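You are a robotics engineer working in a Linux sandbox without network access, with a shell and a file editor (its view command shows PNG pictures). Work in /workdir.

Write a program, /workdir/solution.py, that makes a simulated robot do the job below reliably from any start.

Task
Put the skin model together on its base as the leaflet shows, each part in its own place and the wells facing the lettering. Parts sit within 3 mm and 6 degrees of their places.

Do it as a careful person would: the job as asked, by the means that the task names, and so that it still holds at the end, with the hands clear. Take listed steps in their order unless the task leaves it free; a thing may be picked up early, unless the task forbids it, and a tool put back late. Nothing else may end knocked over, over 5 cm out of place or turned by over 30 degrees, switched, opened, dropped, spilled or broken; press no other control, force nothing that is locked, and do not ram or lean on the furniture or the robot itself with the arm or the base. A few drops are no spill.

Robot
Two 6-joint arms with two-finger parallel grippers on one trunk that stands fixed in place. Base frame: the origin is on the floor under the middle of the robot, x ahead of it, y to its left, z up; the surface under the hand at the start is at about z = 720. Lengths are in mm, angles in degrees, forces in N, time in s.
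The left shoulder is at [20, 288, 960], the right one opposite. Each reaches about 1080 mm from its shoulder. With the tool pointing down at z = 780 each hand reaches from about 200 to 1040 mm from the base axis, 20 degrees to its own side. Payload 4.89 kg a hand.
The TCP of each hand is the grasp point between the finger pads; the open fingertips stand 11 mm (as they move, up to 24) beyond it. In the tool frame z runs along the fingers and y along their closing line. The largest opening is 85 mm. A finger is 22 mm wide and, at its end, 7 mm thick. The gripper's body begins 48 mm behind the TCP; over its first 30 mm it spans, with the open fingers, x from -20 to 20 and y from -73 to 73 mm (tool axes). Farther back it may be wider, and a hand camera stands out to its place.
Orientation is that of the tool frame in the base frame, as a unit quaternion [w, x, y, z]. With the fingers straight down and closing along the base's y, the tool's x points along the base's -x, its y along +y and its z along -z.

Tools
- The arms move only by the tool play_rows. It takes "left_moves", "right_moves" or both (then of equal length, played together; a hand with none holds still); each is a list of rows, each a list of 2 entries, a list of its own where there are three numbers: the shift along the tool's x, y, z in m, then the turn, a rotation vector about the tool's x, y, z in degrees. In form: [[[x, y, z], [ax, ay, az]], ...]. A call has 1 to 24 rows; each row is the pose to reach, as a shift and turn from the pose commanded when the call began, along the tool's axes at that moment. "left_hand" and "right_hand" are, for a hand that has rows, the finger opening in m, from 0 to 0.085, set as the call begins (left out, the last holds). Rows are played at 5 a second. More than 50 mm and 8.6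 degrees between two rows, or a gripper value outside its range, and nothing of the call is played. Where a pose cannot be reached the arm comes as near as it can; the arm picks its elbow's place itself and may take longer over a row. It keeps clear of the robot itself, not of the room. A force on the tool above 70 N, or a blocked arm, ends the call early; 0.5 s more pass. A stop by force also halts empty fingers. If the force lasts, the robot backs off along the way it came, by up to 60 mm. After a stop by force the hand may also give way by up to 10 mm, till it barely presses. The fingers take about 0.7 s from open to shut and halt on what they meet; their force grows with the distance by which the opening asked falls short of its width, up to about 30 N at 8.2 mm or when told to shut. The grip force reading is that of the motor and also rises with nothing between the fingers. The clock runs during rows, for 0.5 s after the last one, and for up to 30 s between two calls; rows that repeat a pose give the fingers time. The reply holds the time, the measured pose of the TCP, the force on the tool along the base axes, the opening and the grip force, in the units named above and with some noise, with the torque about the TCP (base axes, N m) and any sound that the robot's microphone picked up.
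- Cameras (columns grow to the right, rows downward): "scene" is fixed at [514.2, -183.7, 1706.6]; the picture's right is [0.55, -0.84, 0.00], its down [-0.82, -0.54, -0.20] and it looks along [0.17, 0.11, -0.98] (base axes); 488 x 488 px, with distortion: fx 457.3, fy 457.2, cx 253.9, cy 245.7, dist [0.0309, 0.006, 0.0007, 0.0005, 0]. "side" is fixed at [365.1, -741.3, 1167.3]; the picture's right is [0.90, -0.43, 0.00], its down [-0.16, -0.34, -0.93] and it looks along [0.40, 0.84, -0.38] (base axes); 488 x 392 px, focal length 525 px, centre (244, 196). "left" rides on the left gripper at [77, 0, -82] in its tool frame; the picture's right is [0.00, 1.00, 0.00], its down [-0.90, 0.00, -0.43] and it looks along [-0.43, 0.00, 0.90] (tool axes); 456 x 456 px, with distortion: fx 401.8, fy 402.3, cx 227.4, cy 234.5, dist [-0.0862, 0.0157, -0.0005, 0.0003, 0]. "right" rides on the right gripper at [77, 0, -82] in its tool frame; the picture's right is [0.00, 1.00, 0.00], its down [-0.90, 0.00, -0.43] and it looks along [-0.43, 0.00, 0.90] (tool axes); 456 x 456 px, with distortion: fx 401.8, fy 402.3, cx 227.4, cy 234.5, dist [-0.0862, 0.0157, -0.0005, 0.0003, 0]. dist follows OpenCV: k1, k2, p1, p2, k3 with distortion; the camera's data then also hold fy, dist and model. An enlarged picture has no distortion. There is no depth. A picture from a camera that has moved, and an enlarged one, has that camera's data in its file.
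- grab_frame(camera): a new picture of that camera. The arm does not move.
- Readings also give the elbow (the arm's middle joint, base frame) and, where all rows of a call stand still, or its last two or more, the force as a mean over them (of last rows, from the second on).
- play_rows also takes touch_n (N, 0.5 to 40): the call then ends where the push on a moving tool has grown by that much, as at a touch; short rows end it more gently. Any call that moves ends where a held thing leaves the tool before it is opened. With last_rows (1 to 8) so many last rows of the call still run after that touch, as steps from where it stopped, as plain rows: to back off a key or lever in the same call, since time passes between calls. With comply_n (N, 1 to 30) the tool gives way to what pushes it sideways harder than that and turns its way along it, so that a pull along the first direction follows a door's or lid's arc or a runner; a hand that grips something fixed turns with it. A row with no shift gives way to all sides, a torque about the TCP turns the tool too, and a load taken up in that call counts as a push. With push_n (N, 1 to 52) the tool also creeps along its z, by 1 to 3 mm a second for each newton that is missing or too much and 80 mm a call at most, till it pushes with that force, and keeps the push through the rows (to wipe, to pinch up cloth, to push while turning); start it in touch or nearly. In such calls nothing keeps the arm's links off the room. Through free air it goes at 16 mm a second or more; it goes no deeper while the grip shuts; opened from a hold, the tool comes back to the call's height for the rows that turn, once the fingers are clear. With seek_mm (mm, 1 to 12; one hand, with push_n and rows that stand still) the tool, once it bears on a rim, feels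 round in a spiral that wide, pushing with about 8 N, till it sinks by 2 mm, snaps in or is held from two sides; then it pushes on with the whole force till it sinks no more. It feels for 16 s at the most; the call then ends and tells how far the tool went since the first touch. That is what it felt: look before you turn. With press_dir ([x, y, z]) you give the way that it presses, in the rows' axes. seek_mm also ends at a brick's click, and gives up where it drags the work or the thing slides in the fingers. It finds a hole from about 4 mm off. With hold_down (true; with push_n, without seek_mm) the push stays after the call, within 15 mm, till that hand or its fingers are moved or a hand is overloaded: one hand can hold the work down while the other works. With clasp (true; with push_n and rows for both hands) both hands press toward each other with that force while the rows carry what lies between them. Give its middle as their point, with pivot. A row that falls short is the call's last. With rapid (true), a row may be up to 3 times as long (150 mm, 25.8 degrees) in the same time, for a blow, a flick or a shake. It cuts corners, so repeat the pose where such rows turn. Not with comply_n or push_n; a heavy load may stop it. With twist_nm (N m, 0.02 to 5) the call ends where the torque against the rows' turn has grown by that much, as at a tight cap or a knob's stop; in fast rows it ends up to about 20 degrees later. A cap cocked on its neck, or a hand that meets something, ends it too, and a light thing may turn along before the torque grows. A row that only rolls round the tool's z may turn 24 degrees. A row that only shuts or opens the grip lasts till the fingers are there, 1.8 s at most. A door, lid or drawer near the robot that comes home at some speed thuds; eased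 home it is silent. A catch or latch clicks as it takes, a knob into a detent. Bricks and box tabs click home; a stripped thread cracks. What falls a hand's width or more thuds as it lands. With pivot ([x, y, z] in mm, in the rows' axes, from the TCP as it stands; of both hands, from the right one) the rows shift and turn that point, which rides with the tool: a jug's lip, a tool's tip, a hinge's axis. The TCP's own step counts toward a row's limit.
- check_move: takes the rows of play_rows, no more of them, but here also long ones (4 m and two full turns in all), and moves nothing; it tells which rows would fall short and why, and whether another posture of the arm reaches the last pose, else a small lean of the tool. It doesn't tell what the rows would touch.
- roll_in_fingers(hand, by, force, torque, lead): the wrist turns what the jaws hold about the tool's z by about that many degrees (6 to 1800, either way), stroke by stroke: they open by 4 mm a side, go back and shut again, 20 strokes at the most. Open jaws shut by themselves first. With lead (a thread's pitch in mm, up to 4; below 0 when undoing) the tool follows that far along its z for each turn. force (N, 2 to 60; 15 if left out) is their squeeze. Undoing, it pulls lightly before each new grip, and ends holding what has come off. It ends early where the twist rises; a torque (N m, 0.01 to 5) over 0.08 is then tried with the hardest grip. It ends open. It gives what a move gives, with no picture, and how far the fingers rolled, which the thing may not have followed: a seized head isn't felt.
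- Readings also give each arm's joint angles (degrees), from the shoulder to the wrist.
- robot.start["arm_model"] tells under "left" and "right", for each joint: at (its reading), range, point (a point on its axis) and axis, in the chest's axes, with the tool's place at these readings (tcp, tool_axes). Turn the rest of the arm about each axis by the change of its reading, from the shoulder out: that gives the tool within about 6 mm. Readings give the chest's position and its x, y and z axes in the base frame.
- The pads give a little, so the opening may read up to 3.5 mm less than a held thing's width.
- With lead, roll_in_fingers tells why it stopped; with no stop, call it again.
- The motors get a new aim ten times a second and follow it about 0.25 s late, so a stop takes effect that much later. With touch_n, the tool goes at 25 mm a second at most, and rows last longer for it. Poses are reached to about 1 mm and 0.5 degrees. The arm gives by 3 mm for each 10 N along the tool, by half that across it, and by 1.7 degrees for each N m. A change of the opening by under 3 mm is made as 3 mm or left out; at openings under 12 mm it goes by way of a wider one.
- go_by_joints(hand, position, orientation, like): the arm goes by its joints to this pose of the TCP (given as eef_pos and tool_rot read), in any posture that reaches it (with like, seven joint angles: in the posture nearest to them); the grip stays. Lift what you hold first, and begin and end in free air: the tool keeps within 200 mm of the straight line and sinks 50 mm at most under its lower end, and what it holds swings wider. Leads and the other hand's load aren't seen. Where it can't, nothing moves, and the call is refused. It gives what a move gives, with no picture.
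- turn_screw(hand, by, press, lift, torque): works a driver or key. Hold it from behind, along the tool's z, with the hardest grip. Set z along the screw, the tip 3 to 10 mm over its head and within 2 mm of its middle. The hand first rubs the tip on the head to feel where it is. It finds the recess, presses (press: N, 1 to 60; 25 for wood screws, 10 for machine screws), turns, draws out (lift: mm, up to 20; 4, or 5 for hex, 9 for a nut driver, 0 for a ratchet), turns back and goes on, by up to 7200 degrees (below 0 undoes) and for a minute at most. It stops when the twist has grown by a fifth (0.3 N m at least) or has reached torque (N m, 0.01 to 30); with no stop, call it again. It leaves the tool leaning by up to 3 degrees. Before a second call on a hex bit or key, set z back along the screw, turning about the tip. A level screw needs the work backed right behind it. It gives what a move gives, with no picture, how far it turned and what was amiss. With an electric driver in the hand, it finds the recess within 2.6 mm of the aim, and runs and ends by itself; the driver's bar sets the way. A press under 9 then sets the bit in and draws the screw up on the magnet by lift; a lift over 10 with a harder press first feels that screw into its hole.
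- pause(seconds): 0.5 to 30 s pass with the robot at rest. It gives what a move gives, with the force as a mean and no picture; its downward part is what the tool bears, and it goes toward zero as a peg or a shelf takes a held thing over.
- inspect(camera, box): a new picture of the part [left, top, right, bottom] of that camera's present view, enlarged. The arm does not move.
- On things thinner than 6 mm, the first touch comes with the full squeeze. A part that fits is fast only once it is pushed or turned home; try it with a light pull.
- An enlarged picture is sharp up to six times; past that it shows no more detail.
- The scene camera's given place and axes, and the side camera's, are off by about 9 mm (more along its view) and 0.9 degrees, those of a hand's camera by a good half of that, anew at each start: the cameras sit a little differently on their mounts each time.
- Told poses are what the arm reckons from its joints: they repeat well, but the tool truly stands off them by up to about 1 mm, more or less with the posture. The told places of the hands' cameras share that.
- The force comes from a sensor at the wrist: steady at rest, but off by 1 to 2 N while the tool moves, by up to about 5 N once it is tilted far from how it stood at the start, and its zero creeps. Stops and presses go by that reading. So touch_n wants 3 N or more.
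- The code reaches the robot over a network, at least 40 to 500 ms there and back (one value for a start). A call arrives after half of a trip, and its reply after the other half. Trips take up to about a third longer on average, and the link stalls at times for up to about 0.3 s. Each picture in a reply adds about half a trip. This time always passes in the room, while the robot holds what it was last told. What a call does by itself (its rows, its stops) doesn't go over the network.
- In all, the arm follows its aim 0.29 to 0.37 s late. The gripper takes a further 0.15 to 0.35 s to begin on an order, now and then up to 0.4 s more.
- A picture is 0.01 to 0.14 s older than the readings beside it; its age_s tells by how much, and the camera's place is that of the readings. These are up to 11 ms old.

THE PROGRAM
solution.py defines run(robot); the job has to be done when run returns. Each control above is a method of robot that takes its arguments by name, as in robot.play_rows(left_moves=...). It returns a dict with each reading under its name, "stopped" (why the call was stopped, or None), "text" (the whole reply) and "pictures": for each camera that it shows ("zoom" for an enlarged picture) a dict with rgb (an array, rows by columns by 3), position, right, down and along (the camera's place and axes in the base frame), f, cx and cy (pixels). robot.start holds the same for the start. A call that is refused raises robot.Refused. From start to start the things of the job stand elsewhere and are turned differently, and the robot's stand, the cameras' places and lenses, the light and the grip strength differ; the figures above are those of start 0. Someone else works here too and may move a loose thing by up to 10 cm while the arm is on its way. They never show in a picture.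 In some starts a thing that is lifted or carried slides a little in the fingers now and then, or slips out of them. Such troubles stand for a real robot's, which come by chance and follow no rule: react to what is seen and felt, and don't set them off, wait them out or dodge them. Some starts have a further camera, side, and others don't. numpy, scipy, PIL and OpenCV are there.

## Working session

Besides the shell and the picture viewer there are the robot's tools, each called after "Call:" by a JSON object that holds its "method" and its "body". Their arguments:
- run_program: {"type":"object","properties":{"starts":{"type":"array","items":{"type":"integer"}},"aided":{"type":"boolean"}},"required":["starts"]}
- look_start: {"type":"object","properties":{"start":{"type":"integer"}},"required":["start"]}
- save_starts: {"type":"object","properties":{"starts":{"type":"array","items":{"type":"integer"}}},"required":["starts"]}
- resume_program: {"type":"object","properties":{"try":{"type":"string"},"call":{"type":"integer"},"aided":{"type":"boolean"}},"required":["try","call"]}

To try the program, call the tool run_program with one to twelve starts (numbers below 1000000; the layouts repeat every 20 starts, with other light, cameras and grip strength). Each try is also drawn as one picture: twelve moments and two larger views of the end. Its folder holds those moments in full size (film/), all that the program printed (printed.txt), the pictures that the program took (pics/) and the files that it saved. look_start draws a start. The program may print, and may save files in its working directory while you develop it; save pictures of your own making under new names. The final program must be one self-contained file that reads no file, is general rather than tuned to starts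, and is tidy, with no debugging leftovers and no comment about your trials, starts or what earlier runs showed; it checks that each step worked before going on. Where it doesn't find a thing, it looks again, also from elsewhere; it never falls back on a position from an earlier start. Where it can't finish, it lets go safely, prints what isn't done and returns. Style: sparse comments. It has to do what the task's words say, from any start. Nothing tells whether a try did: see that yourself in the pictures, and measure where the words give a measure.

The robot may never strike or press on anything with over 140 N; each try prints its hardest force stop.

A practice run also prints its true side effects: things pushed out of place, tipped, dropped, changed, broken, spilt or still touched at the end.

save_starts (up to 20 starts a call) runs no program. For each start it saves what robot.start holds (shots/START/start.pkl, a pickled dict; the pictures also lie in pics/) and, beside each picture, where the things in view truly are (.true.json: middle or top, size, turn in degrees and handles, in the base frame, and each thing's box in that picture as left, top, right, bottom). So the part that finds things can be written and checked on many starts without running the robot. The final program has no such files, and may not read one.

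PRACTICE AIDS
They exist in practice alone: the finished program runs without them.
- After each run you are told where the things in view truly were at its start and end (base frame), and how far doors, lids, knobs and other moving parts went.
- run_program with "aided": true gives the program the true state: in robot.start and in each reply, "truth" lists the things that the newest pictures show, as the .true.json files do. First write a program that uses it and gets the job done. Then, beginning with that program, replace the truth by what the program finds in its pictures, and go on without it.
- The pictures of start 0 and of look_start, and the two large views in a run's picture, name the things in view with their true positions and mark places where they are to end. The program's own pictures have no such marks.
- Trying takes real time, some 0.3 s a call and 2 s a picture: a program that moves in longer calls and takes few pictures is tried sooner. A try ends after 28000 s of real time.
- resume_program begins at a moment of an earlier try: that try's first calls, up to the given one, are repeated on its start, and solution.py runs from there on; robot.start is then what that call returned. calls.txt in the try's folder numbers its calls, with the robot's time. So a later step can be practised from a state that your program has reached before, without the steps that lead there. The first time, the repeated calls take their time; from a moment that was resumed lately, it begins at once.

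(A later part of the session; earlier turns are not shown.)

Call:
{"method": "run_program", "body": {"starts": [10000,10121,10242,10363,10484,10607,10728,10849,10973,11094,11216,11339]}}

```text
start 10000: the program ran to its end; ended at 679 s after 327 calls; force stops 0; side effects: none; picture: runs/048_start10000/film.png
truly, at the start (base frame, mm): fat layer middle [870.0, 120.0, 741.0], turned -90.0 degrees; dermis layer middle [900.0, -180.0, 746.0], turned -88.0 degrees; epidermis layer middle [801.0, -10.0, 734.0], turned -90.0 degrees; model artery middle [750.0, 190.0, 742.0], turned -90.0 degrees; model vein middle [750.0, -210.0, 742.0], turned -90.0 degrees; hair follicle middle [660.0, 215.0, 762.0], turned -90.0 degrees; sweat gland middle [663.0, -299.0, 743.0], turned 109.0 degrees; nerve ending middle [653.0, 270.0, 740.0], turned -69.0 degrees; hair follicle middle [660.0, -235.0, 762.0], turned -90.0 degrees; yellow toner plug middle [642.0, -334.0, 726.0], turned 90.0 degrees; purple toner plug middle [642.0, -377.0, 726.0], turned 90.0 degrees; red toner plug middle [642.0, -419.0, 726.0], turned 90.0 degrees; yellow toner plug middle [702.0, -356.0, 726.0], turned 90.0 degrees; purple toner plug middle [702.0, -398.0, 726.0], turned 90.0 degrees; orange toner plug middle [642.0, -462.0, 726.0], turned 90.0 degrees; purple face towel middle [700.0, 426.0, 743.0], its own corners [[628.0, 504.0, 728.0], [622.0, 347.0, 739.0], [764.0, 355.0, 753.0], [716.0, 482.0, 763.0]], 29% lying open
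truly, at the end (base frame, mm): fat layer middle [706.0, -10.0, 763.0], turned -90.0 degrees; dermis layer middle [705.0, -10.0, 794.0], turned -90.0 degrees; epidermis layer middle [705.0, -10.0, 818.0], turned -90.0 degrees; model artery middle [705.0, 6.0, 776.0], turned -90.0 degrees; model vein middle [706.0, -26.0, 776.0], turned -90.0 degrees; hair follicle middle [683.0, -52.0, 822.0], turned -165.0 degrees; sweat gland middle [683.0, 5.0, 811.0], turned -161.0 degrees; nerve ending middle [682.0, -24.0, 808.0], turned -131.0 degrees; hair follicle middle [683.0, 32.0, 822.0], turned -30.0 degrees; orange toner plug middle [642.0, -462.0, 726.0], turned 90.0 degrees; blue toner plug middle [642.0, -504.0, 726.0], turned 90.0 degrees; red toner plug middle [642.0, -419.0, 726.0], turned 90.0 degrees; green toner plug middle [642.0, -547.0, 726.0], turned 90.0 degrees; purple toner plug middle [642.0, -377.0, 726.0], turned 90.0 degrees; yellow toner plug middle [642.0, -334.0, 726.0], turned 90.0 degrees; purple face towel middle [700.0, 426.0, 743.0], its own corners [[628.0, 504.0, 728.0], [622.0, 347.0, 739.0], [764.0, 355.0, 753.0], [716.0, 482.0, 763.0]], 29% lying open
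The skin model is put together.

start 10121: the program ran to its end; ended at 633 s after 330 calls; force stops 0; side effects: none; picture: runs/048_start10121/film.png
truly, at the start (base frame, mm): fat layer middle [858.0, 271.0, 741.0], turned 84.0 degrees; dermis layer middle [870.0, -40.0, 746.0], turned -90.0 degrees; epidermis layer middle [801.0, 90.0, 734.0], turned -90.0 degrees; model artery middle [750.0, 290.0, 742.0], turned -90.0 degrees; model vein middle [750.0, -110.0, 742.0], turned -90.0 degrees; hair follicle middle [660.0, 315.0, 762.0], turned -90.0 degrees; sweat gland middle [667.0, -64.0, 751.0], turned 111.0 degrees; nerve ending middle [657.0, 227.0, 748.0], turned -111.0 degrees; hair follicle middle [660.0, -135.0, 762.0], turned -90.0 degrees; yellow toner plug middle [702.0, -256.0, 726.0], turned 90.0 degrees; purple toner plug middle [702.0, -298.0, 726.0], turned 90.0 degrees; purple toner plug middle [642.0, -277.0, 726.0], turned 90.0 degrees; yellow toner plug middle [642.0, -234.0, 726.0], turned 90.0 degrees; red toner plug middle [702.0, -340.0, 726.0], turned 90.0 degrees; red toner plug middle [642.0, -319.0, 726.0], turned 90.0 degrees; orange toner plug middle [642.0, -362.0, 726.0], turned 90.0 degrees
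truly, at the end (base frame, mm): fat layer middle [705.0, 90.0, 763.0], turned -90.0 degrees; dermis layer middle [705.0, 90.0, 794.0], turned -90.0 degrees; epidermis layer middle [704.0, 90.0, 818.0], turned -90.0 degrees; model artery middle [705.0, 106.0, 776.0], turned -90.0 degrees; model vein middle [705.0, 74.0, 776.0], turned -90.0 degrees; hair follicle middle [682.0, 133.0, 822.0], turned -124.0 degrees; sweat gland middle [682.0, 105.0, 811.0], turned 140.0 degrees; nerve ending middle [682.0, 76.0, 808.0], turned 173.0 degrees; hair follicle middle [682.0, 48.0, 822.0], turned -15.0 degrees; green toner plug middle [642.0, -447.0, 726.0], turned 90.0 degrees; blue toner plug middle [642.0, -404.0, 726.0], turned 90.0 degrees; orange toner plug middle [642.0, -362.0, 726.0], turned 90.0 degrees; red toner plug middle [642.0, -319.0, 726.0], turned 90.0 degrees; purple face towel middle [700.0, 526.0, 743.0], its own corners [[628.0, 604.0, 728.0], [622.0, 447.0, 739.0], [764.0, 455.0, 753.0], [716.0, 582.0, 763.0]], 29% lying open; green toner plug middle [702.0, -468.0, 726.0], turned 90.0 degrees; white towel dish middle [700.0, 525.0, 740.0], turned -90.0 degrees
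The skin model is put together.

start 10242: the program ran to its end; ended at 618 s after 306 calls; force stops 0; side effects: none; picture: runs/048_start10242/film.png
truly, at the start (base frame, mm): fat layer middle [880.0, 210.0, 741.0], turned 83.0 degrees; dermis layer middle [870.0, -90.0, 746.0], turned -90.0 degrees; epidermis layer middle [849.0, 77.0, 734.0], turned 0.0 degrees; model artery middle [750.0, 240.0, 742.0], turned -90.0 degrees; model vein middle [750.0, -160.0, 742.0], turned -90.0 degrees; hair follicle middle [660.0, 265.0, 762.0], turned -90.0 degrees; sweat gland middle [655.0, -246.0, 743.0], turned 49.0 degrees; nerve ending middle [577.0, 160.0, 740.0], turned -25.0 degrees; hair follicle middle [660.0, -185.0, 762.0], turned -90.0 degrees; purple toner plug middle [642.0, -327.0, 726.0], turned 90.0 degrees; yellow toner plug middle [642.0, -284.0, 726.0], turned 90.0 degrees; red toner plug middle [642.0, -369.0, 726.0], turned 90.0 degrees; orange toner plug middle [642.0, -412.0, 726.0], turned 90.0 degrees; yellow toner plug middle [702.0, -306.0, 726.0], turned 90.0 degrees; purple toner plug middle [702.0, -348.0, 726.0], turned 90.0 degrees; red toner plug middle [702.0, -390.0, 726.0], turned 90.0 degrees
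truly, at the end (base frame, mm): fat layer middle [705.0, 40.0, 763.0], turned -90.0 degrees; dermis layer middle [705.0, 41.0, 794.0], turned -90.0 degrees; epidermis layer middle [705.0, 40.0, 818.0], turned -90.0 degrees; model artery middle [705.0, 56.0, 776.0], turned -90.0 degrees; model vein middle [705.0, 24.0, 776.0], turned -90.0 degrees; hair follicle middle [682.0, 83.0, 822.0], turned -167.0 degrees; sweat gland middle [682.0, 55.0, 811.0], turned 108.0 degrees; nerve ending middle [683.0, 26.0, 808.0], turned -86.0 degrees; hair follicle middle [683.0, -1.0, 822.0], turned -15.0 degrees; green toner plug middle [642.0, -497.0, 726.0], turned 90.0 degrees; blue toner plug middle [642.0, -454.0, 726.0], turned 90.0 degrees; orange toner plug middle [642.0, -412.0, 726.0], turned 90.0 degrees; red toner plug middle [642.0, -369.0, 726.0], turned 90.0 degrees; purple toner plug middle [642.0, -327.0, 726.0], turned 90.0 degrees; purple face towel middle [700.0, 476.0, 743.0], its own corners [[628.0, 554.0, 728.0], [622.0, 397.0, 739.0], [764.0, 405.0, 753.0], [716.0, 532.0, 763.0]], 29% lying open; white towel dish middle [700.0, 475.0, 740.0], turned -90.0 degrees
The skin model is put together.

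start 10363: the program ran to its end; ended at 642 s after 335 calls; force stops 0; side effects: none; picture: runs/048_start10363/film.png
truly, at the start (base frame, mm): fat layer middle [870.0, 120.0, 741.0], turned -90.0 degrees; dermis layer middle [874.0, -180.0, 746.0], turned -92.0 degrees; epidermis layer middle [801.0, -10.0, 734.0], turned -90.0 degrees; model artery middle [750.0, 190.0, 742.0], turned -90.0 degrees; model vein middle [750.0, -210.0, 742.0], turned -90.0 degrees; hair follicle middle [660.0, 215.0, 762.0], turned -90.0 degrees; sweat gland middle [666.0, -161.0, 751.0], turned -122.0 degrees; nerve ending middle [606.0, 288.0, 740.0], turned -168.0 degrees; hair follicle middle [660.0, -235.0, 762.0], turned -90.0 degrees; purple toner plug middle [702.0, -398.0, 726.0], turned 90.0 degrees; red toner plug middle [702.0, -440.0, 726.0], turned 90.0 degrees; red toner plug middle [642.0, -419.0, 726.0], turned 90.0 degrees; purple toner plug middle [642.0, -377.0, 726.0], turned 90.0 degrees; orange toner plug middle [642.0, -462.0, 726.0], turned 90.0 degrees; yellow toner plug middle [702.0, -356.0, 726.0], turned 90.0 degrees; orange toner plug middle [702.0, -483.0, 726.0], turned 90.0 degrees
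truly, at the end (base frame, mm): fat layer middle [705.0, -10.0, 763.0], turned -90.0 degrees; dermis layer middle [705.0, -10.0, 794.0], turned -90.0 degrees; epidermis layer middle [705.0, -10.0, 818.0], turned -90.0 degrees; model artery middle [706.0, 6.0, 776.0], turned -90.0 degrees; model vein middle [706.0, -26.0, 776.0], turned -90.0 degrees; hair follicle middle [683.0, -52.0, 822.0], turned -150.0 degrees; sweat gland middle [683.0, 5.0, 811.0], turned -33.0 degrees; nerve ending middle [682.0, -24.0, 808.0], turned 146.0 degrees; hair follicle middle [683.0, 33.0, 822.0], turned -15.0 degrees; orange toner plug middle [642.0, -462.0, 726.0], turned 90.0 degrees; blue toner plug middle [642.0, -504.0, 726.0], turned 90.0 degrees; red toner plug middle [642.0, -419.0, 726.0], turned 90.0 degrees; green toner plug middle [642.0, -547.0, 726.0], turned 90.0 degrees; purple toner plug middle [642.0, -377.0, 726.0], turned 90.0 degrees; yellow toner plug middle [642.0, -334.0, 726.0], turned 90.0 degrees; purple face towel middle [700.0, 426.0, 743.0], its own corners [[628.0, 504.0, 728.0], [622.0, 347.0, 739.0], [764.0, 355.0, 753.0], [716.0, 482.0, 763.0]], 29% lying open
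Setback: the right hair is not where it was seen.
The skin model is put together.

start 10484: the program ran to its end; ended at 1030 s after 532 calls; force stops 0; side effects: none; picture: runs/048_start10484/film.png
truly, at the start (base frame, mm): fat layer middle [870.0, 170.0, 741.0], turned -90.0 degrees; dermis layer middle [870.0, -90.0, 746.0], turned -90.0 degrees; epidermis layer middle [801.0, 40.0, 734.0], turned -90.0 degrees; model artery middle [750.0, 240.0, 742.0], turned -90.0 degrees; model vein middle [750.0, -160.0, 742.0], turned -90.0 degrees; hair follicle middle [660.0, 265.0, 762.0], turned -90.0 degrees; sweat gland middle [692.0, -243.0, 743.0], turned 42.0 degrees; nerve ending middle [583.0, 248.0, 740.0], turned 86.0 degrees; hair follicle middle [660.0, -185.0, 762.0], turned -90.0 degrees; red toner plug middle [702.0, -390.0, 726.0], turned 90.0 degrees; red toner plug middle [642.0, -369.0, 726.0], turned 90.0 degrees; purple toner plug middle [702.0, -348.0, 726.0], turned 90.0 degrees; orange toner plug middle [642.0, -412.0, 726.0], turned 90.0 degrees; orange toner plug middle [702.0, -433.0, 726.0], turned 90.0 degrees; purple toner plug middle [642.0, -327.0, 726.0], turned 90.0 degrees; yellow toner plug middle [702.0, -306.0, 726.0], turned 90.0 degrees
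truly, at the end (base frame, mm): fat layer middle [705.0, 40.0, 763.0], turned -90.0 degrees; dermis layer middle [705.0, 40.0, 794.0], turned -90.0 degrees; epidermis layer middle [705.0, 40.0, 818.0], turned -90.0 degrees; model artery middle [705.0, 56.0, 776.0], turned -90.0 degrees; model vein middle [704.0, 24.0, 776.0], turned -90.0 degrees; hair follicle middle [683.0, -2.0, 822.0], turned -164.0 degrees; sweat gland middle [683.0, 55.0, 811.0], turned -80.0 degrees; nerve ending middle [683.0, 27.0, 808.0], turned 84.0 degrees; hair follicle middle [683.0, 83.0, 822.0], turned -45.0 degrees; green toner plug middle [642.0, -497.0, 726.0], turned 90.0 degrees; blue toner plug middle [642.0, -454.0, 726.0], turned 90.0 degrees; orange toner plug middle [642.0, -412.0, 726.0], turned 90.0 degrees; red toner plug middle [642.0, -369.0, 726.0], turned 90.0 degrees; purple toner plug middle [642.0, -327.0, 726.0], turned 90.0 degrees; purple face towel middle [700.0, 476.0, 743.0], its own corners [[628.0, 554.0, 728.0], [622.0, 397.0, 739.0], [764.0, 405.0, 753.0], [716.0, 532.0, 763.0]], 29% lying open; white towel dish middle [700.0, 475.0, 740.0], turned -90.0 degrees
Setback: the dermis is no longer where it was.
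Setback: the sweat gland slipped out of the fingers.
Setback: the sweat gland slipped out of the fingers.
Setback: the sweat gland slipped out of the fingers.
Setback: the nerve ending slipped out of the fingers.
Setback: the nerve ending slipped out of the fingers.
The skin model is put together.

start 10607: the program ran to its end; ended at 641 s after 313 calls; force stops 0; side effects: none; picture: runs/048_start10607/film.png
truly, at the start (base frame, mm): fat layer middle [870.0, 170.0, 741.0], turned -90.0 degrees; dermis layer middle [900.0, -152.0, 746.0], turned -93.0 degrees; epidermis layer middle [801.0, 40.0, 734.0], turned -90.0 degrees; model artery middle [750.0, 240.0, 742.0], turned -90.0 degrees; model vein middle [750.0, -160.0, 742.0], turned -90.0 degrees; hair follicle middle [660.0, 265.0, 762.0], turned -90.0 degrees; sweat gland middle [696.0, -196.0, 751.0], turned -8.0 degrees; nerve ending middle [619.0, 176.0, 748.0], turned 124.0 degrees; hair follicle middle [660.0, -185.0, 762.0], turned -90.0 degrees; red toner plug middle [702.0, -390.0, 726.0], turned 90.0 degrees; orange toner plug middle [702.0, -433.0, 726.0], turned 90.0 degrees; orange toner plug middle [642.0, -412.0, 726.0], turned 90.0 degrees; red toner plug middle [642.0, -369.0, 726.0], turned 90.0 degrees; purple toner plug middle [702.0, -348.0, 726.0], turned 90.0 degrees; blue toner plug middle [642.0, -454.0, 726.0], turned 90.0 degrees; blue toner plug middle [702.0, -476.0, 726.0], turned 90.0 degrees
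truly, at the end (base frame, mm): fat layer middle [705.0, 40.0, 763.0], turned -90.0 degrees; dermis layer middle [705.0, 40.0, 794.0], turned -90.0 degrees; epidermis layer middle [705.0, 40.0, 818.0], turned -90.0 degrees; model artery middle [705.0, 56.0, 776.0], turned -90.0 degrees; model vein middle [705.0, 24.0, 776.0], turned -90.0 degrees; hair follicle middle [682.0, 82.0, 822.0], turned -150.0 degrees; sweat gland middle [683.0, 54.0, 811.0], turned 68.0 degrees; nerve ending middle [683.0, 26.0, 808.0], turned 80.0 degrees; hair follicle middle [683.0, -2.0, 822.0], turned -30.0 degrees; green toner plug middle [642.0, -497.0, 726.0], turned 90.0 degrees; blue toner plug middle [642.0, -454.0, 726.0], turned 90.0 degrees; orange toner plug middle [642.0, -412.0, 726.0], turned 90.0 degrees; red toner plug middle [642.0, -369.0, 726.0], turned 90.0 degrees; purple toner plug middle [642.0, -327.0, 726.0], turned 90.0 degrees; purple face towel middle [700.0, 476.0, 743.0], its own corners [[628.0, 554.0, 728.0], [622.0, 397.0, 739.0], [764.0, 405.0, 753.0], [716.0, 532.0, 763.0]], 29% lying open; white towel dish middle [700.0, 475.0, 740.0], turned -90.0 degrees
The skin model is put together.

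start 10728: the program ran to its end; ended at 737 s after 326 calls; force stops 0; side effects: none; picture: runs/048_start10728/film.png
truly, at the start (base frame, mm): fat layer middle [870.0, 170.0, 741.0], turned -90.0 degrees; dermis layer middle [898.0, -138.0, 746.0], turned 93.0 degrees; epidermis layer middle [801.0, 40.0, 734.0], turned -90.0 degrees; model artery middle [750.0, 240.0, 742.0], turned -90.0 degrees; model vein middle [750.0, -160.0, 742.0], turned -90.0 degrees; hair follicle middle [660.0, 265.0, 762.0], turned -90.0 degrees; sweat gland middle [690.0, -249.0, 743.0], turned 161.0 degrees; nerve ending middle [587.0, 367.0, 740.0], turned 22.0 degrees; hair follicle middle [660.0, -185.0, 762.0], turned -90.0 degrees; yellow toner plug middle [642.0, -284.0, 726.0], turned 90.0 degrees; purple toner plug middle [642.0, -327.0, 726.0], turned 90.0 degrees; yellow toner plug middle [702.0, -306.0, 726.0], turned 90.0 degrees; red toner plug middle [642.0, -369.0, 726.0], turned 90.0 degrees; purple toner plug middle [702.0, -348.0, 726.0], turned 90.0 degrees; orange toner plug middle [642.0, -412.0, 726.0], turned 90.0 degrees; red toner plug middle [702.0, -390.0, 726.0], turned 90.0 degrees
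truly, at the end (base frame, mm): fat layer middle [705.0, 40.0, 763.0], turned -90.0 degrees; dermis layer middle [705.0, 40.0, 794.0], turned -90.0 degrees; epidermis layer middle [705.0, 40.0, 818.0], turned -90.0 degrees; model artery middle [705.0, 56.0, 776.0], turned -90.0 degrees; model vein middle [705.0, 24.0, 776.0], turned -90.0 degrees; hair follicle middle [683.0, -1.0, 822.0], turned -150.0 degrees; sweat gland middle [683.0, 55.0, 811.0], turned -126.0 degrees; nerve ending middle [683.0, 27.0, 808.0], turned -21.0 degrees; hair follicle middle [683.0, 83.0, 822.0], turned -15.0 degrees; green toner plug middle [642.0, -497.0, 726.0], turned 90.0 degrees; blue toner plug middle [642.0, -454.0, 726.0], turned 90.0 degrees; orange toner plug middle [642.0, -412.0, 726.0], turned 90.0 degrees; red toner plug middle [642.0, -369.0, 726.0], turned 90.0 degrees; purple toner plug middle [642.0, -327.0, 726.0], turned 90.0 degrees; purple face towel middle [700.0, 476.0, 743.0], its own corners [[628.0, 554.0, 728.0], [622.0, 397.0, 739.0], [764.0, 405.0, 753.0], [716.0, 532.0, 763.0]], 29% lying open; white towel dish middle [700.0, 475.0, 740.0], turned -90.0 degrees
The skin model is put together.

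start 10849: the program ran to its end; ended at 700 s after 346 calls; force stops 0; side effects: none; picture: runs/048_start10849/film.png
truly, at the start (base frame, mm): fat layer middle [870.0, 220.0, 741.0], turned -90.0 degrees; dermis layer middle [882.0, 21.0, 746.0], turned -81.0 degrees; epidermis layer middle [801.0, 90.0, 734.0], turned -90.0 degrees; model artery middle [750.0, 290.0, 742.0], turned -90.0 degrees; model vein middle [750.0, -110.0, 742.0], turned -90.0 degrees; hair follicle middle [660.0, 315.0, 762.0], turned -90.0 degrees; sweat gland middle [677.0, -199.0, 727.0], turned 0.0 degrees; nerve ending middle [631.0, 348.0, 740.0], turned -169.0 degrees; hair follicle middle [660.0, -135.0, 762.0], turned -90.0 degrees; yellow toner plug middle [642.0, -234.0, 726.0], turned 90.0 degrees; purple toner plug middle [642.0, -277.0, 726.0], turned 90.0 degrees; red toner plug middle [642.0, -319.0, 726.0], turned 90.0 degrees; yellow toner plug middle [702.0, -256.0, 726.0], turned 90.0 degrees; purple toner plug middle [702.0, -298.0, 726.0], turned 90.0 degrees; orange toner plug middle [642.0, -362.0, 726.0], turned 90.0 degrees; red toner plug middle [702.0, -340.0, 726.0], turned 90.0 degrees
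truly, at the end (base frame, mm): fat layer middle [705.0, 90.0, 763.0], turned -90.0 degrees; dermis layer middle [705.0, 90.0, 794.0], turned -90.0 degrees; epidermis layer middle [705.0, 90.0, 818.0], turned -90.0 degrees; model artery middle [706.0, 106.0, 776.0], turned -90.0 degrees; model vein middle [705.0, 74.0, 776.0], turned -90.0 degrees; hair follicle middle [683.0, 47.0, 822.0], turned -128.0 degrees; sweat gland middle [683.0, 104.0, 811.0], turned 49.0 degrees; nerve ending middle [682.0, 76.0, 808.0], turned 112.0 degrees; hair follicle middle [682.0, 132.0, 822.0], turned 0.0 degrees; green toner plug middle [642.0, -447.0, 726.0], turned 90.0 degrees; blue toner plug middle [642.0, -404.0, 726.0], turned 90.0 degrees; orange toner plug middle [642.0, -362.0, 726.0], turned 90.0 degrees; red toner plug middle [642.0, -319.0, 726.0], turned 90.0 degrees; purple face towel middle [700.0, 526.0, 743.0], its own corners [[628.0, 604.0, 728.0], [622.0, 447.0, 739.0], [764.0, 455.0, 753.0], [716.0, 582.0, 763.0]], 29% lying open; white towel dish middle [700.0, 525.0, 740.0], turned -90.0 degrees; green toner plug middle [702.0, -468.0, 726.0], turned 90.0 degrees
The skin model is put together.

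start 10973: the program ran to its end; ended at 668 s after 322 calls; force stops 0; side effects: none; picture: runs/048_start10973/film.png
truly, at the start (base frame, mm): fat layer middle [853.0, 222.0, 741.0], turned 107.0 degrees; dermis layer middle [870.0, -90.0, 746.0], turned -90.0 degrees; epidermis layer middle [801.0, 40.0, 734.0], turned -90.0 degrees; model artery middle [750.0, 240.0, 742.0], turned -90.0 degrees; model vein middle [750.0, -160.0, 742.0], turned -90.0 degrees; hair follicle middle [660.0, 265.0, 762.0], turned -90.0 degrees; sweat gland middle [659.0, -95.0, 751.0], turned -122.0 degrees; nerve ending middle [654.0, 159.0, 748.0], turned -11.0 degrees; hair follicle middle [660.0, -185.0, 762.0], turned -90.0 degrees; yellow toner plug middle [702.0, -306.0, 726.0], turned 90.0 degrees; yellow toner plug middle [642.0, -284.0, 726.0], turned 90.0 degrees; purple toner plug middle [642.0, -327.0, 726.0], turned 90.0 degrees; purple toner plug middle [702.0, -348.0, 726.0], turned 90.0 degrees; red toner plug middle [642.0, -369.0, 726.0], turned 90.0 degrees; red toner plug middle [702.0, -390.0, 726.0], turned 90.0 degrees; orange toner plug middle [642.0, -412.0, 726.0], turned 90.0 degrees
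truly, at the end (base frame, mm): fat layer middle [705.0, 40.0, 763.0], turned -90.0 degrees; dermis layer middle [705.0, 40.0, 794.0], turned -90.0 degrees; epidermis layer middle [705.0, 40.0, 818.0], turned -90.0 degrees; model artery middle [705.0, 56.0, 776.0], turned -90.0 degrees; model vein middle [705.0, 24.0, 776.0], turned -90.0 degrees; hair follicle middle [683.0, 82.0, 822.0], turned 180.0 degrees; sweat gland middle [683.0, 54.0, 811.0], turned -62.0 degrees; nerve ending middle [682.0, 26.0, 808.0], turned -25.0 degrees; hair follicle middle [683.0, -1.0, 822.0], turned -31.0 degrees; green toner plug middle [642.0, -497.0, 726.0], turned 90.0 degrees; blue toner plug middle [642.0, -454.0, 726.0], turned 90.0 degrees; orange toner plug middle [642.0, -412.0, 726.0], turned 90.0 degrees; red toner plug middle [642.0, -369.0, 726.0], turned 90.0 degrees; purple toner plug middle [642.0, -327.0, 726.0], turned 90.0 degrees; purple face towel middle [700.0, 476.0, 743.0], its own corners [[628.0, 554.0, 728.0], [622.0, 397.0, 739.0], [764.0, 405.0, 753.0], [716.0, 532.0, 763.0]], 29% lying open; white towel dish middle [700.0, 475.0, 740.0], turned -90.0 degrees
The skin model is put together.

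start 11094: the program ran to its end; ended at 591 s after 307 calls; force stops 0; side effects: none; picture: runs/048_start11094/film.png
truly, at the start (base frame, mm): fat layer middle [817.0, 288.0, 741.0], turned 1.0 degrees; dermis layer middle [870.0, 10.0, 746.0], turned -90.0 degrees; epidermis layer middle [851.0, 197.0, 734.0], turned -178.0 degrees; model artery middle [750.0, 340.0, 742.0], turned -90.0 degrees; model vein middle [750.0, -60.0, 742.0], turned -90.0 degrees; hair follicle middle [660.0, 365.0, 762.0], turned -90.0 degrees; sweat gland middle [683.0, 14.0, 751.0], turned 63.0 degrees; nerve ending middle [671.0, 444.0, 740.0], turned 142.0 degrees; hair follicle middle [660.0, -85.0, 762.0], turned -90.0 degrees; red toner plug middle [702.0, -290.0, 726.0], turned 90.0 degrees; purple toner plug middle [702.0, -248.0, 726.0], turned 90.0 degrees; red toner plug middle [642.0, -269.0, 726.0], turned 90.0 degrees; orange toner plug middle [702.0, -333.0, 726.0], turned 90.0 degrees; orange toner plug middle [642.0, -312.0, 726.0], turned 90.0 degrees; purple toner plug middle [642.0, -227.0, 726.0], turned 90.0 degrees; yellow toner plug middle [702.0, -206.0, 726.0], turned 90.0 degrees
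truly, at the end (base frame, mm): fat layer middle [705.0, 140.0, 763.0], turned -90.0 degrees; dermis layer middle [706.0, 140.0, 794.0], turned -90.0 degrees; epidermis layer middle [705.0, 140.0, 818.0], turned -90.0 degrees; model artery middle [705.0, 156.0, 776.0], turned -90.0 degrees; model vein middle [705.0, 124.0, 776.0], turned -90.0 degrees; hair follicle middle [683.0, 182.0, 822.0], turned -134.0 degrees; sweat gland middle [683.0, 154.0, 811.0], turned 49.0 degrees; nerve ending middle [683.0, 126.0, 808.0], turned 100.0 degrees; hair follicle middle [683.0, 98.0, 822.0], turned -31.0 degrees; green toner plug middle [642.0, -397.0, 726.0], turned 90.0 degrees; blue toner plug middle [642.0, -354.0, 726.0], turned 90.0 degrees; orange toner plug middle [642.0, -312.0, 726.0], turned 90.0 degrees; purple face towel middle [700.0, 576.0, 743.0], its own corners [[628.0, 654.0, 728.0], [622.0, 497.0, 739.0], [764.0, 505.0, 753.0], [716.0, 632.0, 763.0]], 29% lying open; green toner plug middle [702.0, -418.0, 726.0], turned 90.0 degrees; white towel dish middle [700.0, 575.0, 740.0], turned -90.0 degrees; red toner plug middle [642.0, -269.0, 726.0], turned 90.0 degrees
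The skin model is put together.

start 11216: the program ran to its end; ended at 613 s after 330 calls; force stops 0; side effects: none; picture: runs/048_start11216/film.png
truly, at the start (base frame, mm): fat layer middle [868.0, 261.0, 741.0], turned -115.0 degrees; dermis layer middle [880.0, -90.0, 746.0], turned -105.0 degrees; epidermis layer middle [801.0, 90.0, 734.0], turned -90.0 degrees; model artery middle [750.0, 290.0, 742.0], turned -90.0 degrees; model vein middle [750.0, -110.0, 742.0], turned -90.0 degrees; hair follicle middle [660.0, 315.0, 762.0], turned -90.0 degrees; sweat gland middle [692.0, -77.0, 751.0], turned 14.0 degrees; nerve ending middle [587.0, 162.0, 740.0], turned -177.0 degrees; hair follicle middle [660.0, -135.0, 762.0], turned -90.0 degrees; yellow toner plug middle [642.0, -234.0, 726.0], turned 90.0 degrees; yellow toner plug middle [702.0, -256.0, 726.0], turned 90.0 degrees; purple toner plug middle [642.0, -277.0, 726.0], turned 90.0 degrees; purple toner plug middle [702.0, -298.0, 726.0], turned 90.0 degrees; red toner plug middle [642.0, -319.0, 726.0], turned 90.0 degrees; red toner plug middle [702.0, -340.0, 726.0], turned 90.0 degrees; orange toner plug middle [642.0, -362.0, 726.0], turned 90.0 degrees
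truly, at the end (base frame, mm): fat layer middle [705.0, 90.0, 763.0], turned -90.0 degrees; dermis layer middle [705.0, 89.0, 794.0], turned -90.0 degrees; epidermis layer middle [705.0, 90.0, 818.0], turned -90.0 degrees; model artery middle [705.0, 106.0, 776.0], turned -90.0 degrees; model vein middle [705.0, 74.0, 776.0], turned -90.0 degrees; hair follicle middle [683.0, 47.0, 822.0], turned -121.0 degrees; sweat gland middle [682.0, 103.0, 811.0], turned 103.0 degrees; nerve ending middle [682.0, 75.0, 808.0], turned 110.0 degrees; hair follicle middle [682.0, 131.0, 822.0], turned -30.0 degrees; green toner plug middle [642.0, -447.0, 726.0], turned 90.0 degrees; blue toner plug middle [642.0, -404.0, 726.0], turned 90.0 degrees; orange toner plug middle [642.0, -362.0, 726.0], turned 90.0 degrees; red toner plug middle [642.0, -319.0, 726.0], turned 90.0 degrees; purple face towel middle [700.0, 526.0, 743.0], its own corners [[628.0, 604.0, 728.0], [622.0, 447.0, 739.0], [764.0, 455.0, 753.0], [716.0, 582.0, 763.0]], 29% lying open; white towel dish middle [700.0, 525.0, 740.0], turned -90.0 degrees; green toner plug middle [702.0, -468.0, 726.0], turned 90.0 degrees
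The skin model is put together.

start 11339: the program ran to its end; ended at 702 s after 325 calls; force stops 0; side effects: none; picture: runs/048_start11339/film.png
truly, at the start (base frame, mm): fat layer middle [873.0, 239.0, 741.0], turned 89.0 degrees; dermis layer middle [898.0, -3.0, 746.0], turned 93.0 degrees; epidermis layer middle [801.0, 40.0, 734.0], turned -90.0 degrees; model artery middle [750.0, 240.0, 742.0], turned -90.0 degrees; model vein middle [750.0, -160.0, 742.0], turned -90.0 degrees; hair follicle middle [660.0, 265.0, 762.0], turned -90.0 degrees; sweat gland middle [682.0, -81.0, 751.0], turned 71.0 degrees; nerve ending middle [647.0, 179.0, 748.0], turned 20.0 degrees; hair follicle middle [660.0, -185.0, 762.0], turned -90.0 degrees; skin model base middle [705.0, 40.0, 776.0], turned -90.0 degrees; parts board middle [765.0, 40.0, 731.0], turned -90.0 degrees; yellow toner plug middle [642.0, -284.0, 726.0], turned 90.0 degrees; purple toner plug middle [642.0, -327.0, 726.0], turned 90.0 degrees; red toner plug middle [642.0, -369.0, 726.0], turned 90.0 degrees; yellow toner plug middle [702.0, -306.0, 726.0], turned 90.0 degrees; purple toner plug middle [702.0, -348.0, 726.0], turned 90.0 degrees
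truly, at the end (base frame, mm): fat layer middle [706.0, 40.0, 763.0], turned -90.0 degrees; dermis layer middle [706.0, 40.0, 794.0], turned -90.0 degrees; epidermis layer middle [705.0, 40.0, 818.0], turned -90.0 degrees; model artery middle [705.0, 56.0, 776.0], turned -90.0 degrees; model vein middle [705.0, 24.0, 776.0], turned -90.0 degrees; hair follicle middle [683.0, -2.0, 822.0], turned -150.0 degrees; sweat gland middle [683.0, 54.0, 811.0], turned 86.0 degrees; nerve ending middle [683.0, 26.0, 808.0], turned -54.0 degrees; hair follicle middle [683.0, 82.0, 822.0], turned -30.0 degrees; green toner plug middle [642.0, -497.0, 726.0], turned 90.0 degrees; blue toner plug middle [642.0, -454.0, 726.0], turned 90.0 degrees; orange toner plug middle [642.0, -412.0, 726.0], turned 90.0 degrees; red toner plug middle [642.0, -369.0, 726.0], turned 90.0 degrees; purple toner plug middle [642.0, -327.0, 726.0], turned 90.0 degrees; purple face towel middle [700.0, 476.0, 743.0], its own corners [[628.0, 554.0, 728.0], [622.0, 397.0, 739.0], [764.0, 405.0, 753.0], [716.0, 532.0, 763.0]], 29% lying open; white towel dish middle [700.0, 475.0, 740.0], turned -90.0 degrees
The skin model is put together.
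```

```bash
cd /workdir && md5sum solution.py dev/final_048.py && wc -l solution.py && python -m py_compile solution.py && grep -nE "open\(|pickle|truth|imwrite|np\.(save|load)|\.save\(" solution.py; ls -d runs/048_* ; for d in runs/048_*; do echo "== $d"; tail -n 15 $d/printed.txt; done
```

```text
fa1a13fb89168fb1654a9f010eca6750  solution.py
fa1a13fb89168fb1654a9f010eca6750  dev/final_048.py
1703 solution.py
runs/048_start10000
runs/048_start10121
runs/048_start10242
runs/048_start10363
runs/048_start10484
runs/048_start10607
runs/048_start10728
runs/048_start10849
runs/048_start10973
runs/048_start11094
runs/048_start11216
runs/048_start11339
== runs/048_start10000
The skin model is put together.
== runs/048_start10121
The skin model is put together.
== runs/048_start10242
The skin model is put together.
== runs/048_start10363
Setback: the right hair is not where it was seen.
The skin model is put together.
== runs/048_start10484
Setback: the dermis is no longer where it was.
Setback: the sweat gland slipped out of the fingers.
Setback: the sweat gland slipped out of the fingers.
Setback: the sweat gland slipped out of the fingers.
Setback: the nerve ending slipped out of the fingers.
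Setback: the nerve ending slipped out of the fingers.
The skin model is put together.
== runs/048_start10607
The skin model is put together.
== runs/048_start10728
The skin model is put together.
== runs/048_start10849
The skin model is put together.
== runs/048_start10973
The skin model is put together.
== runs/048_start11094
The skin model is put together.
== runs/048_start11216
The skin model is put together.
== runs/048_start11339
The skin model is put together.
```

View /workdir/runs/048_start10484/film.png

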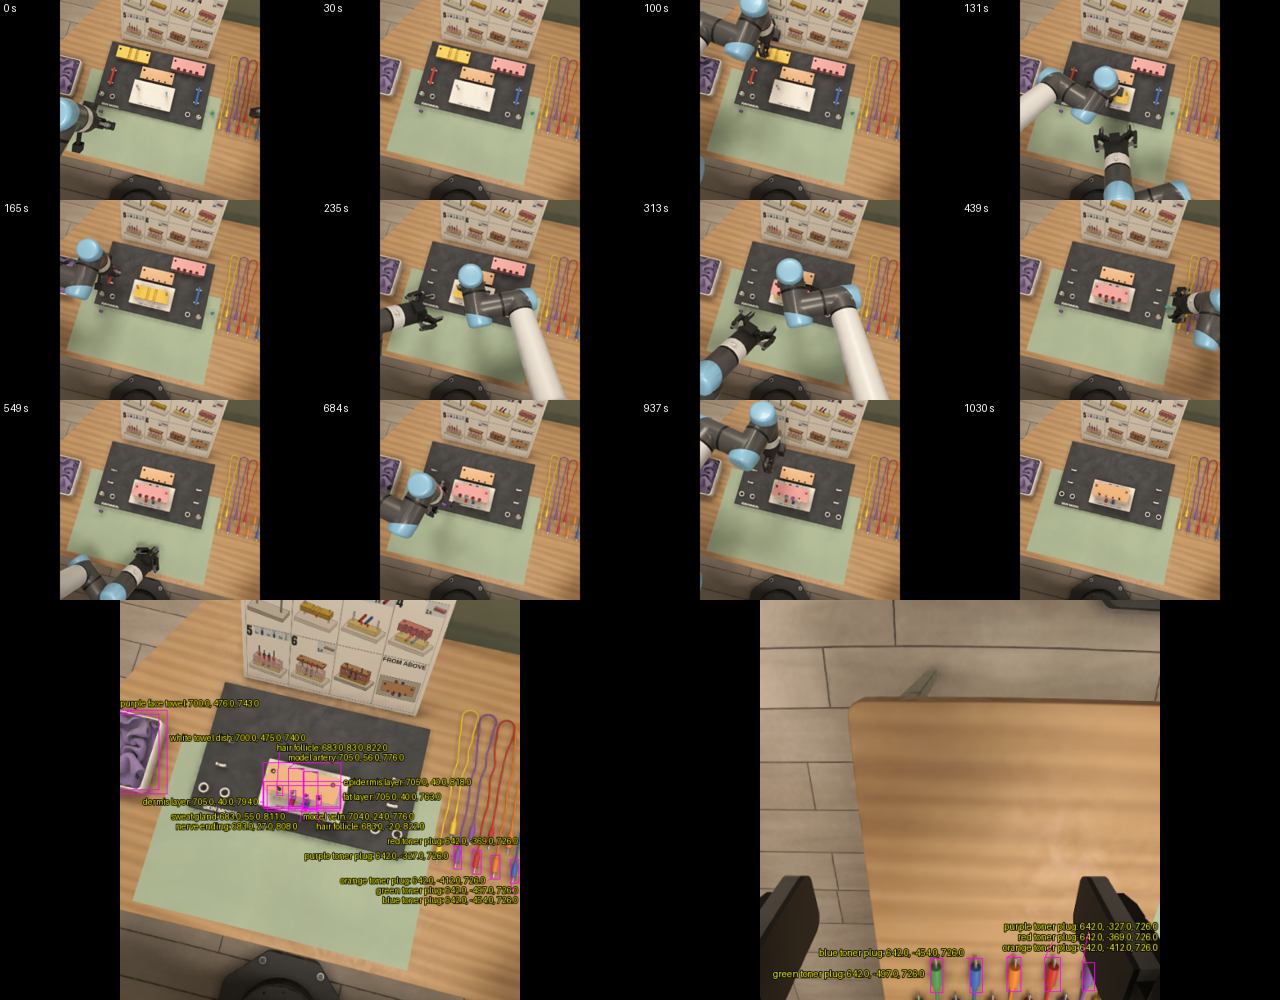

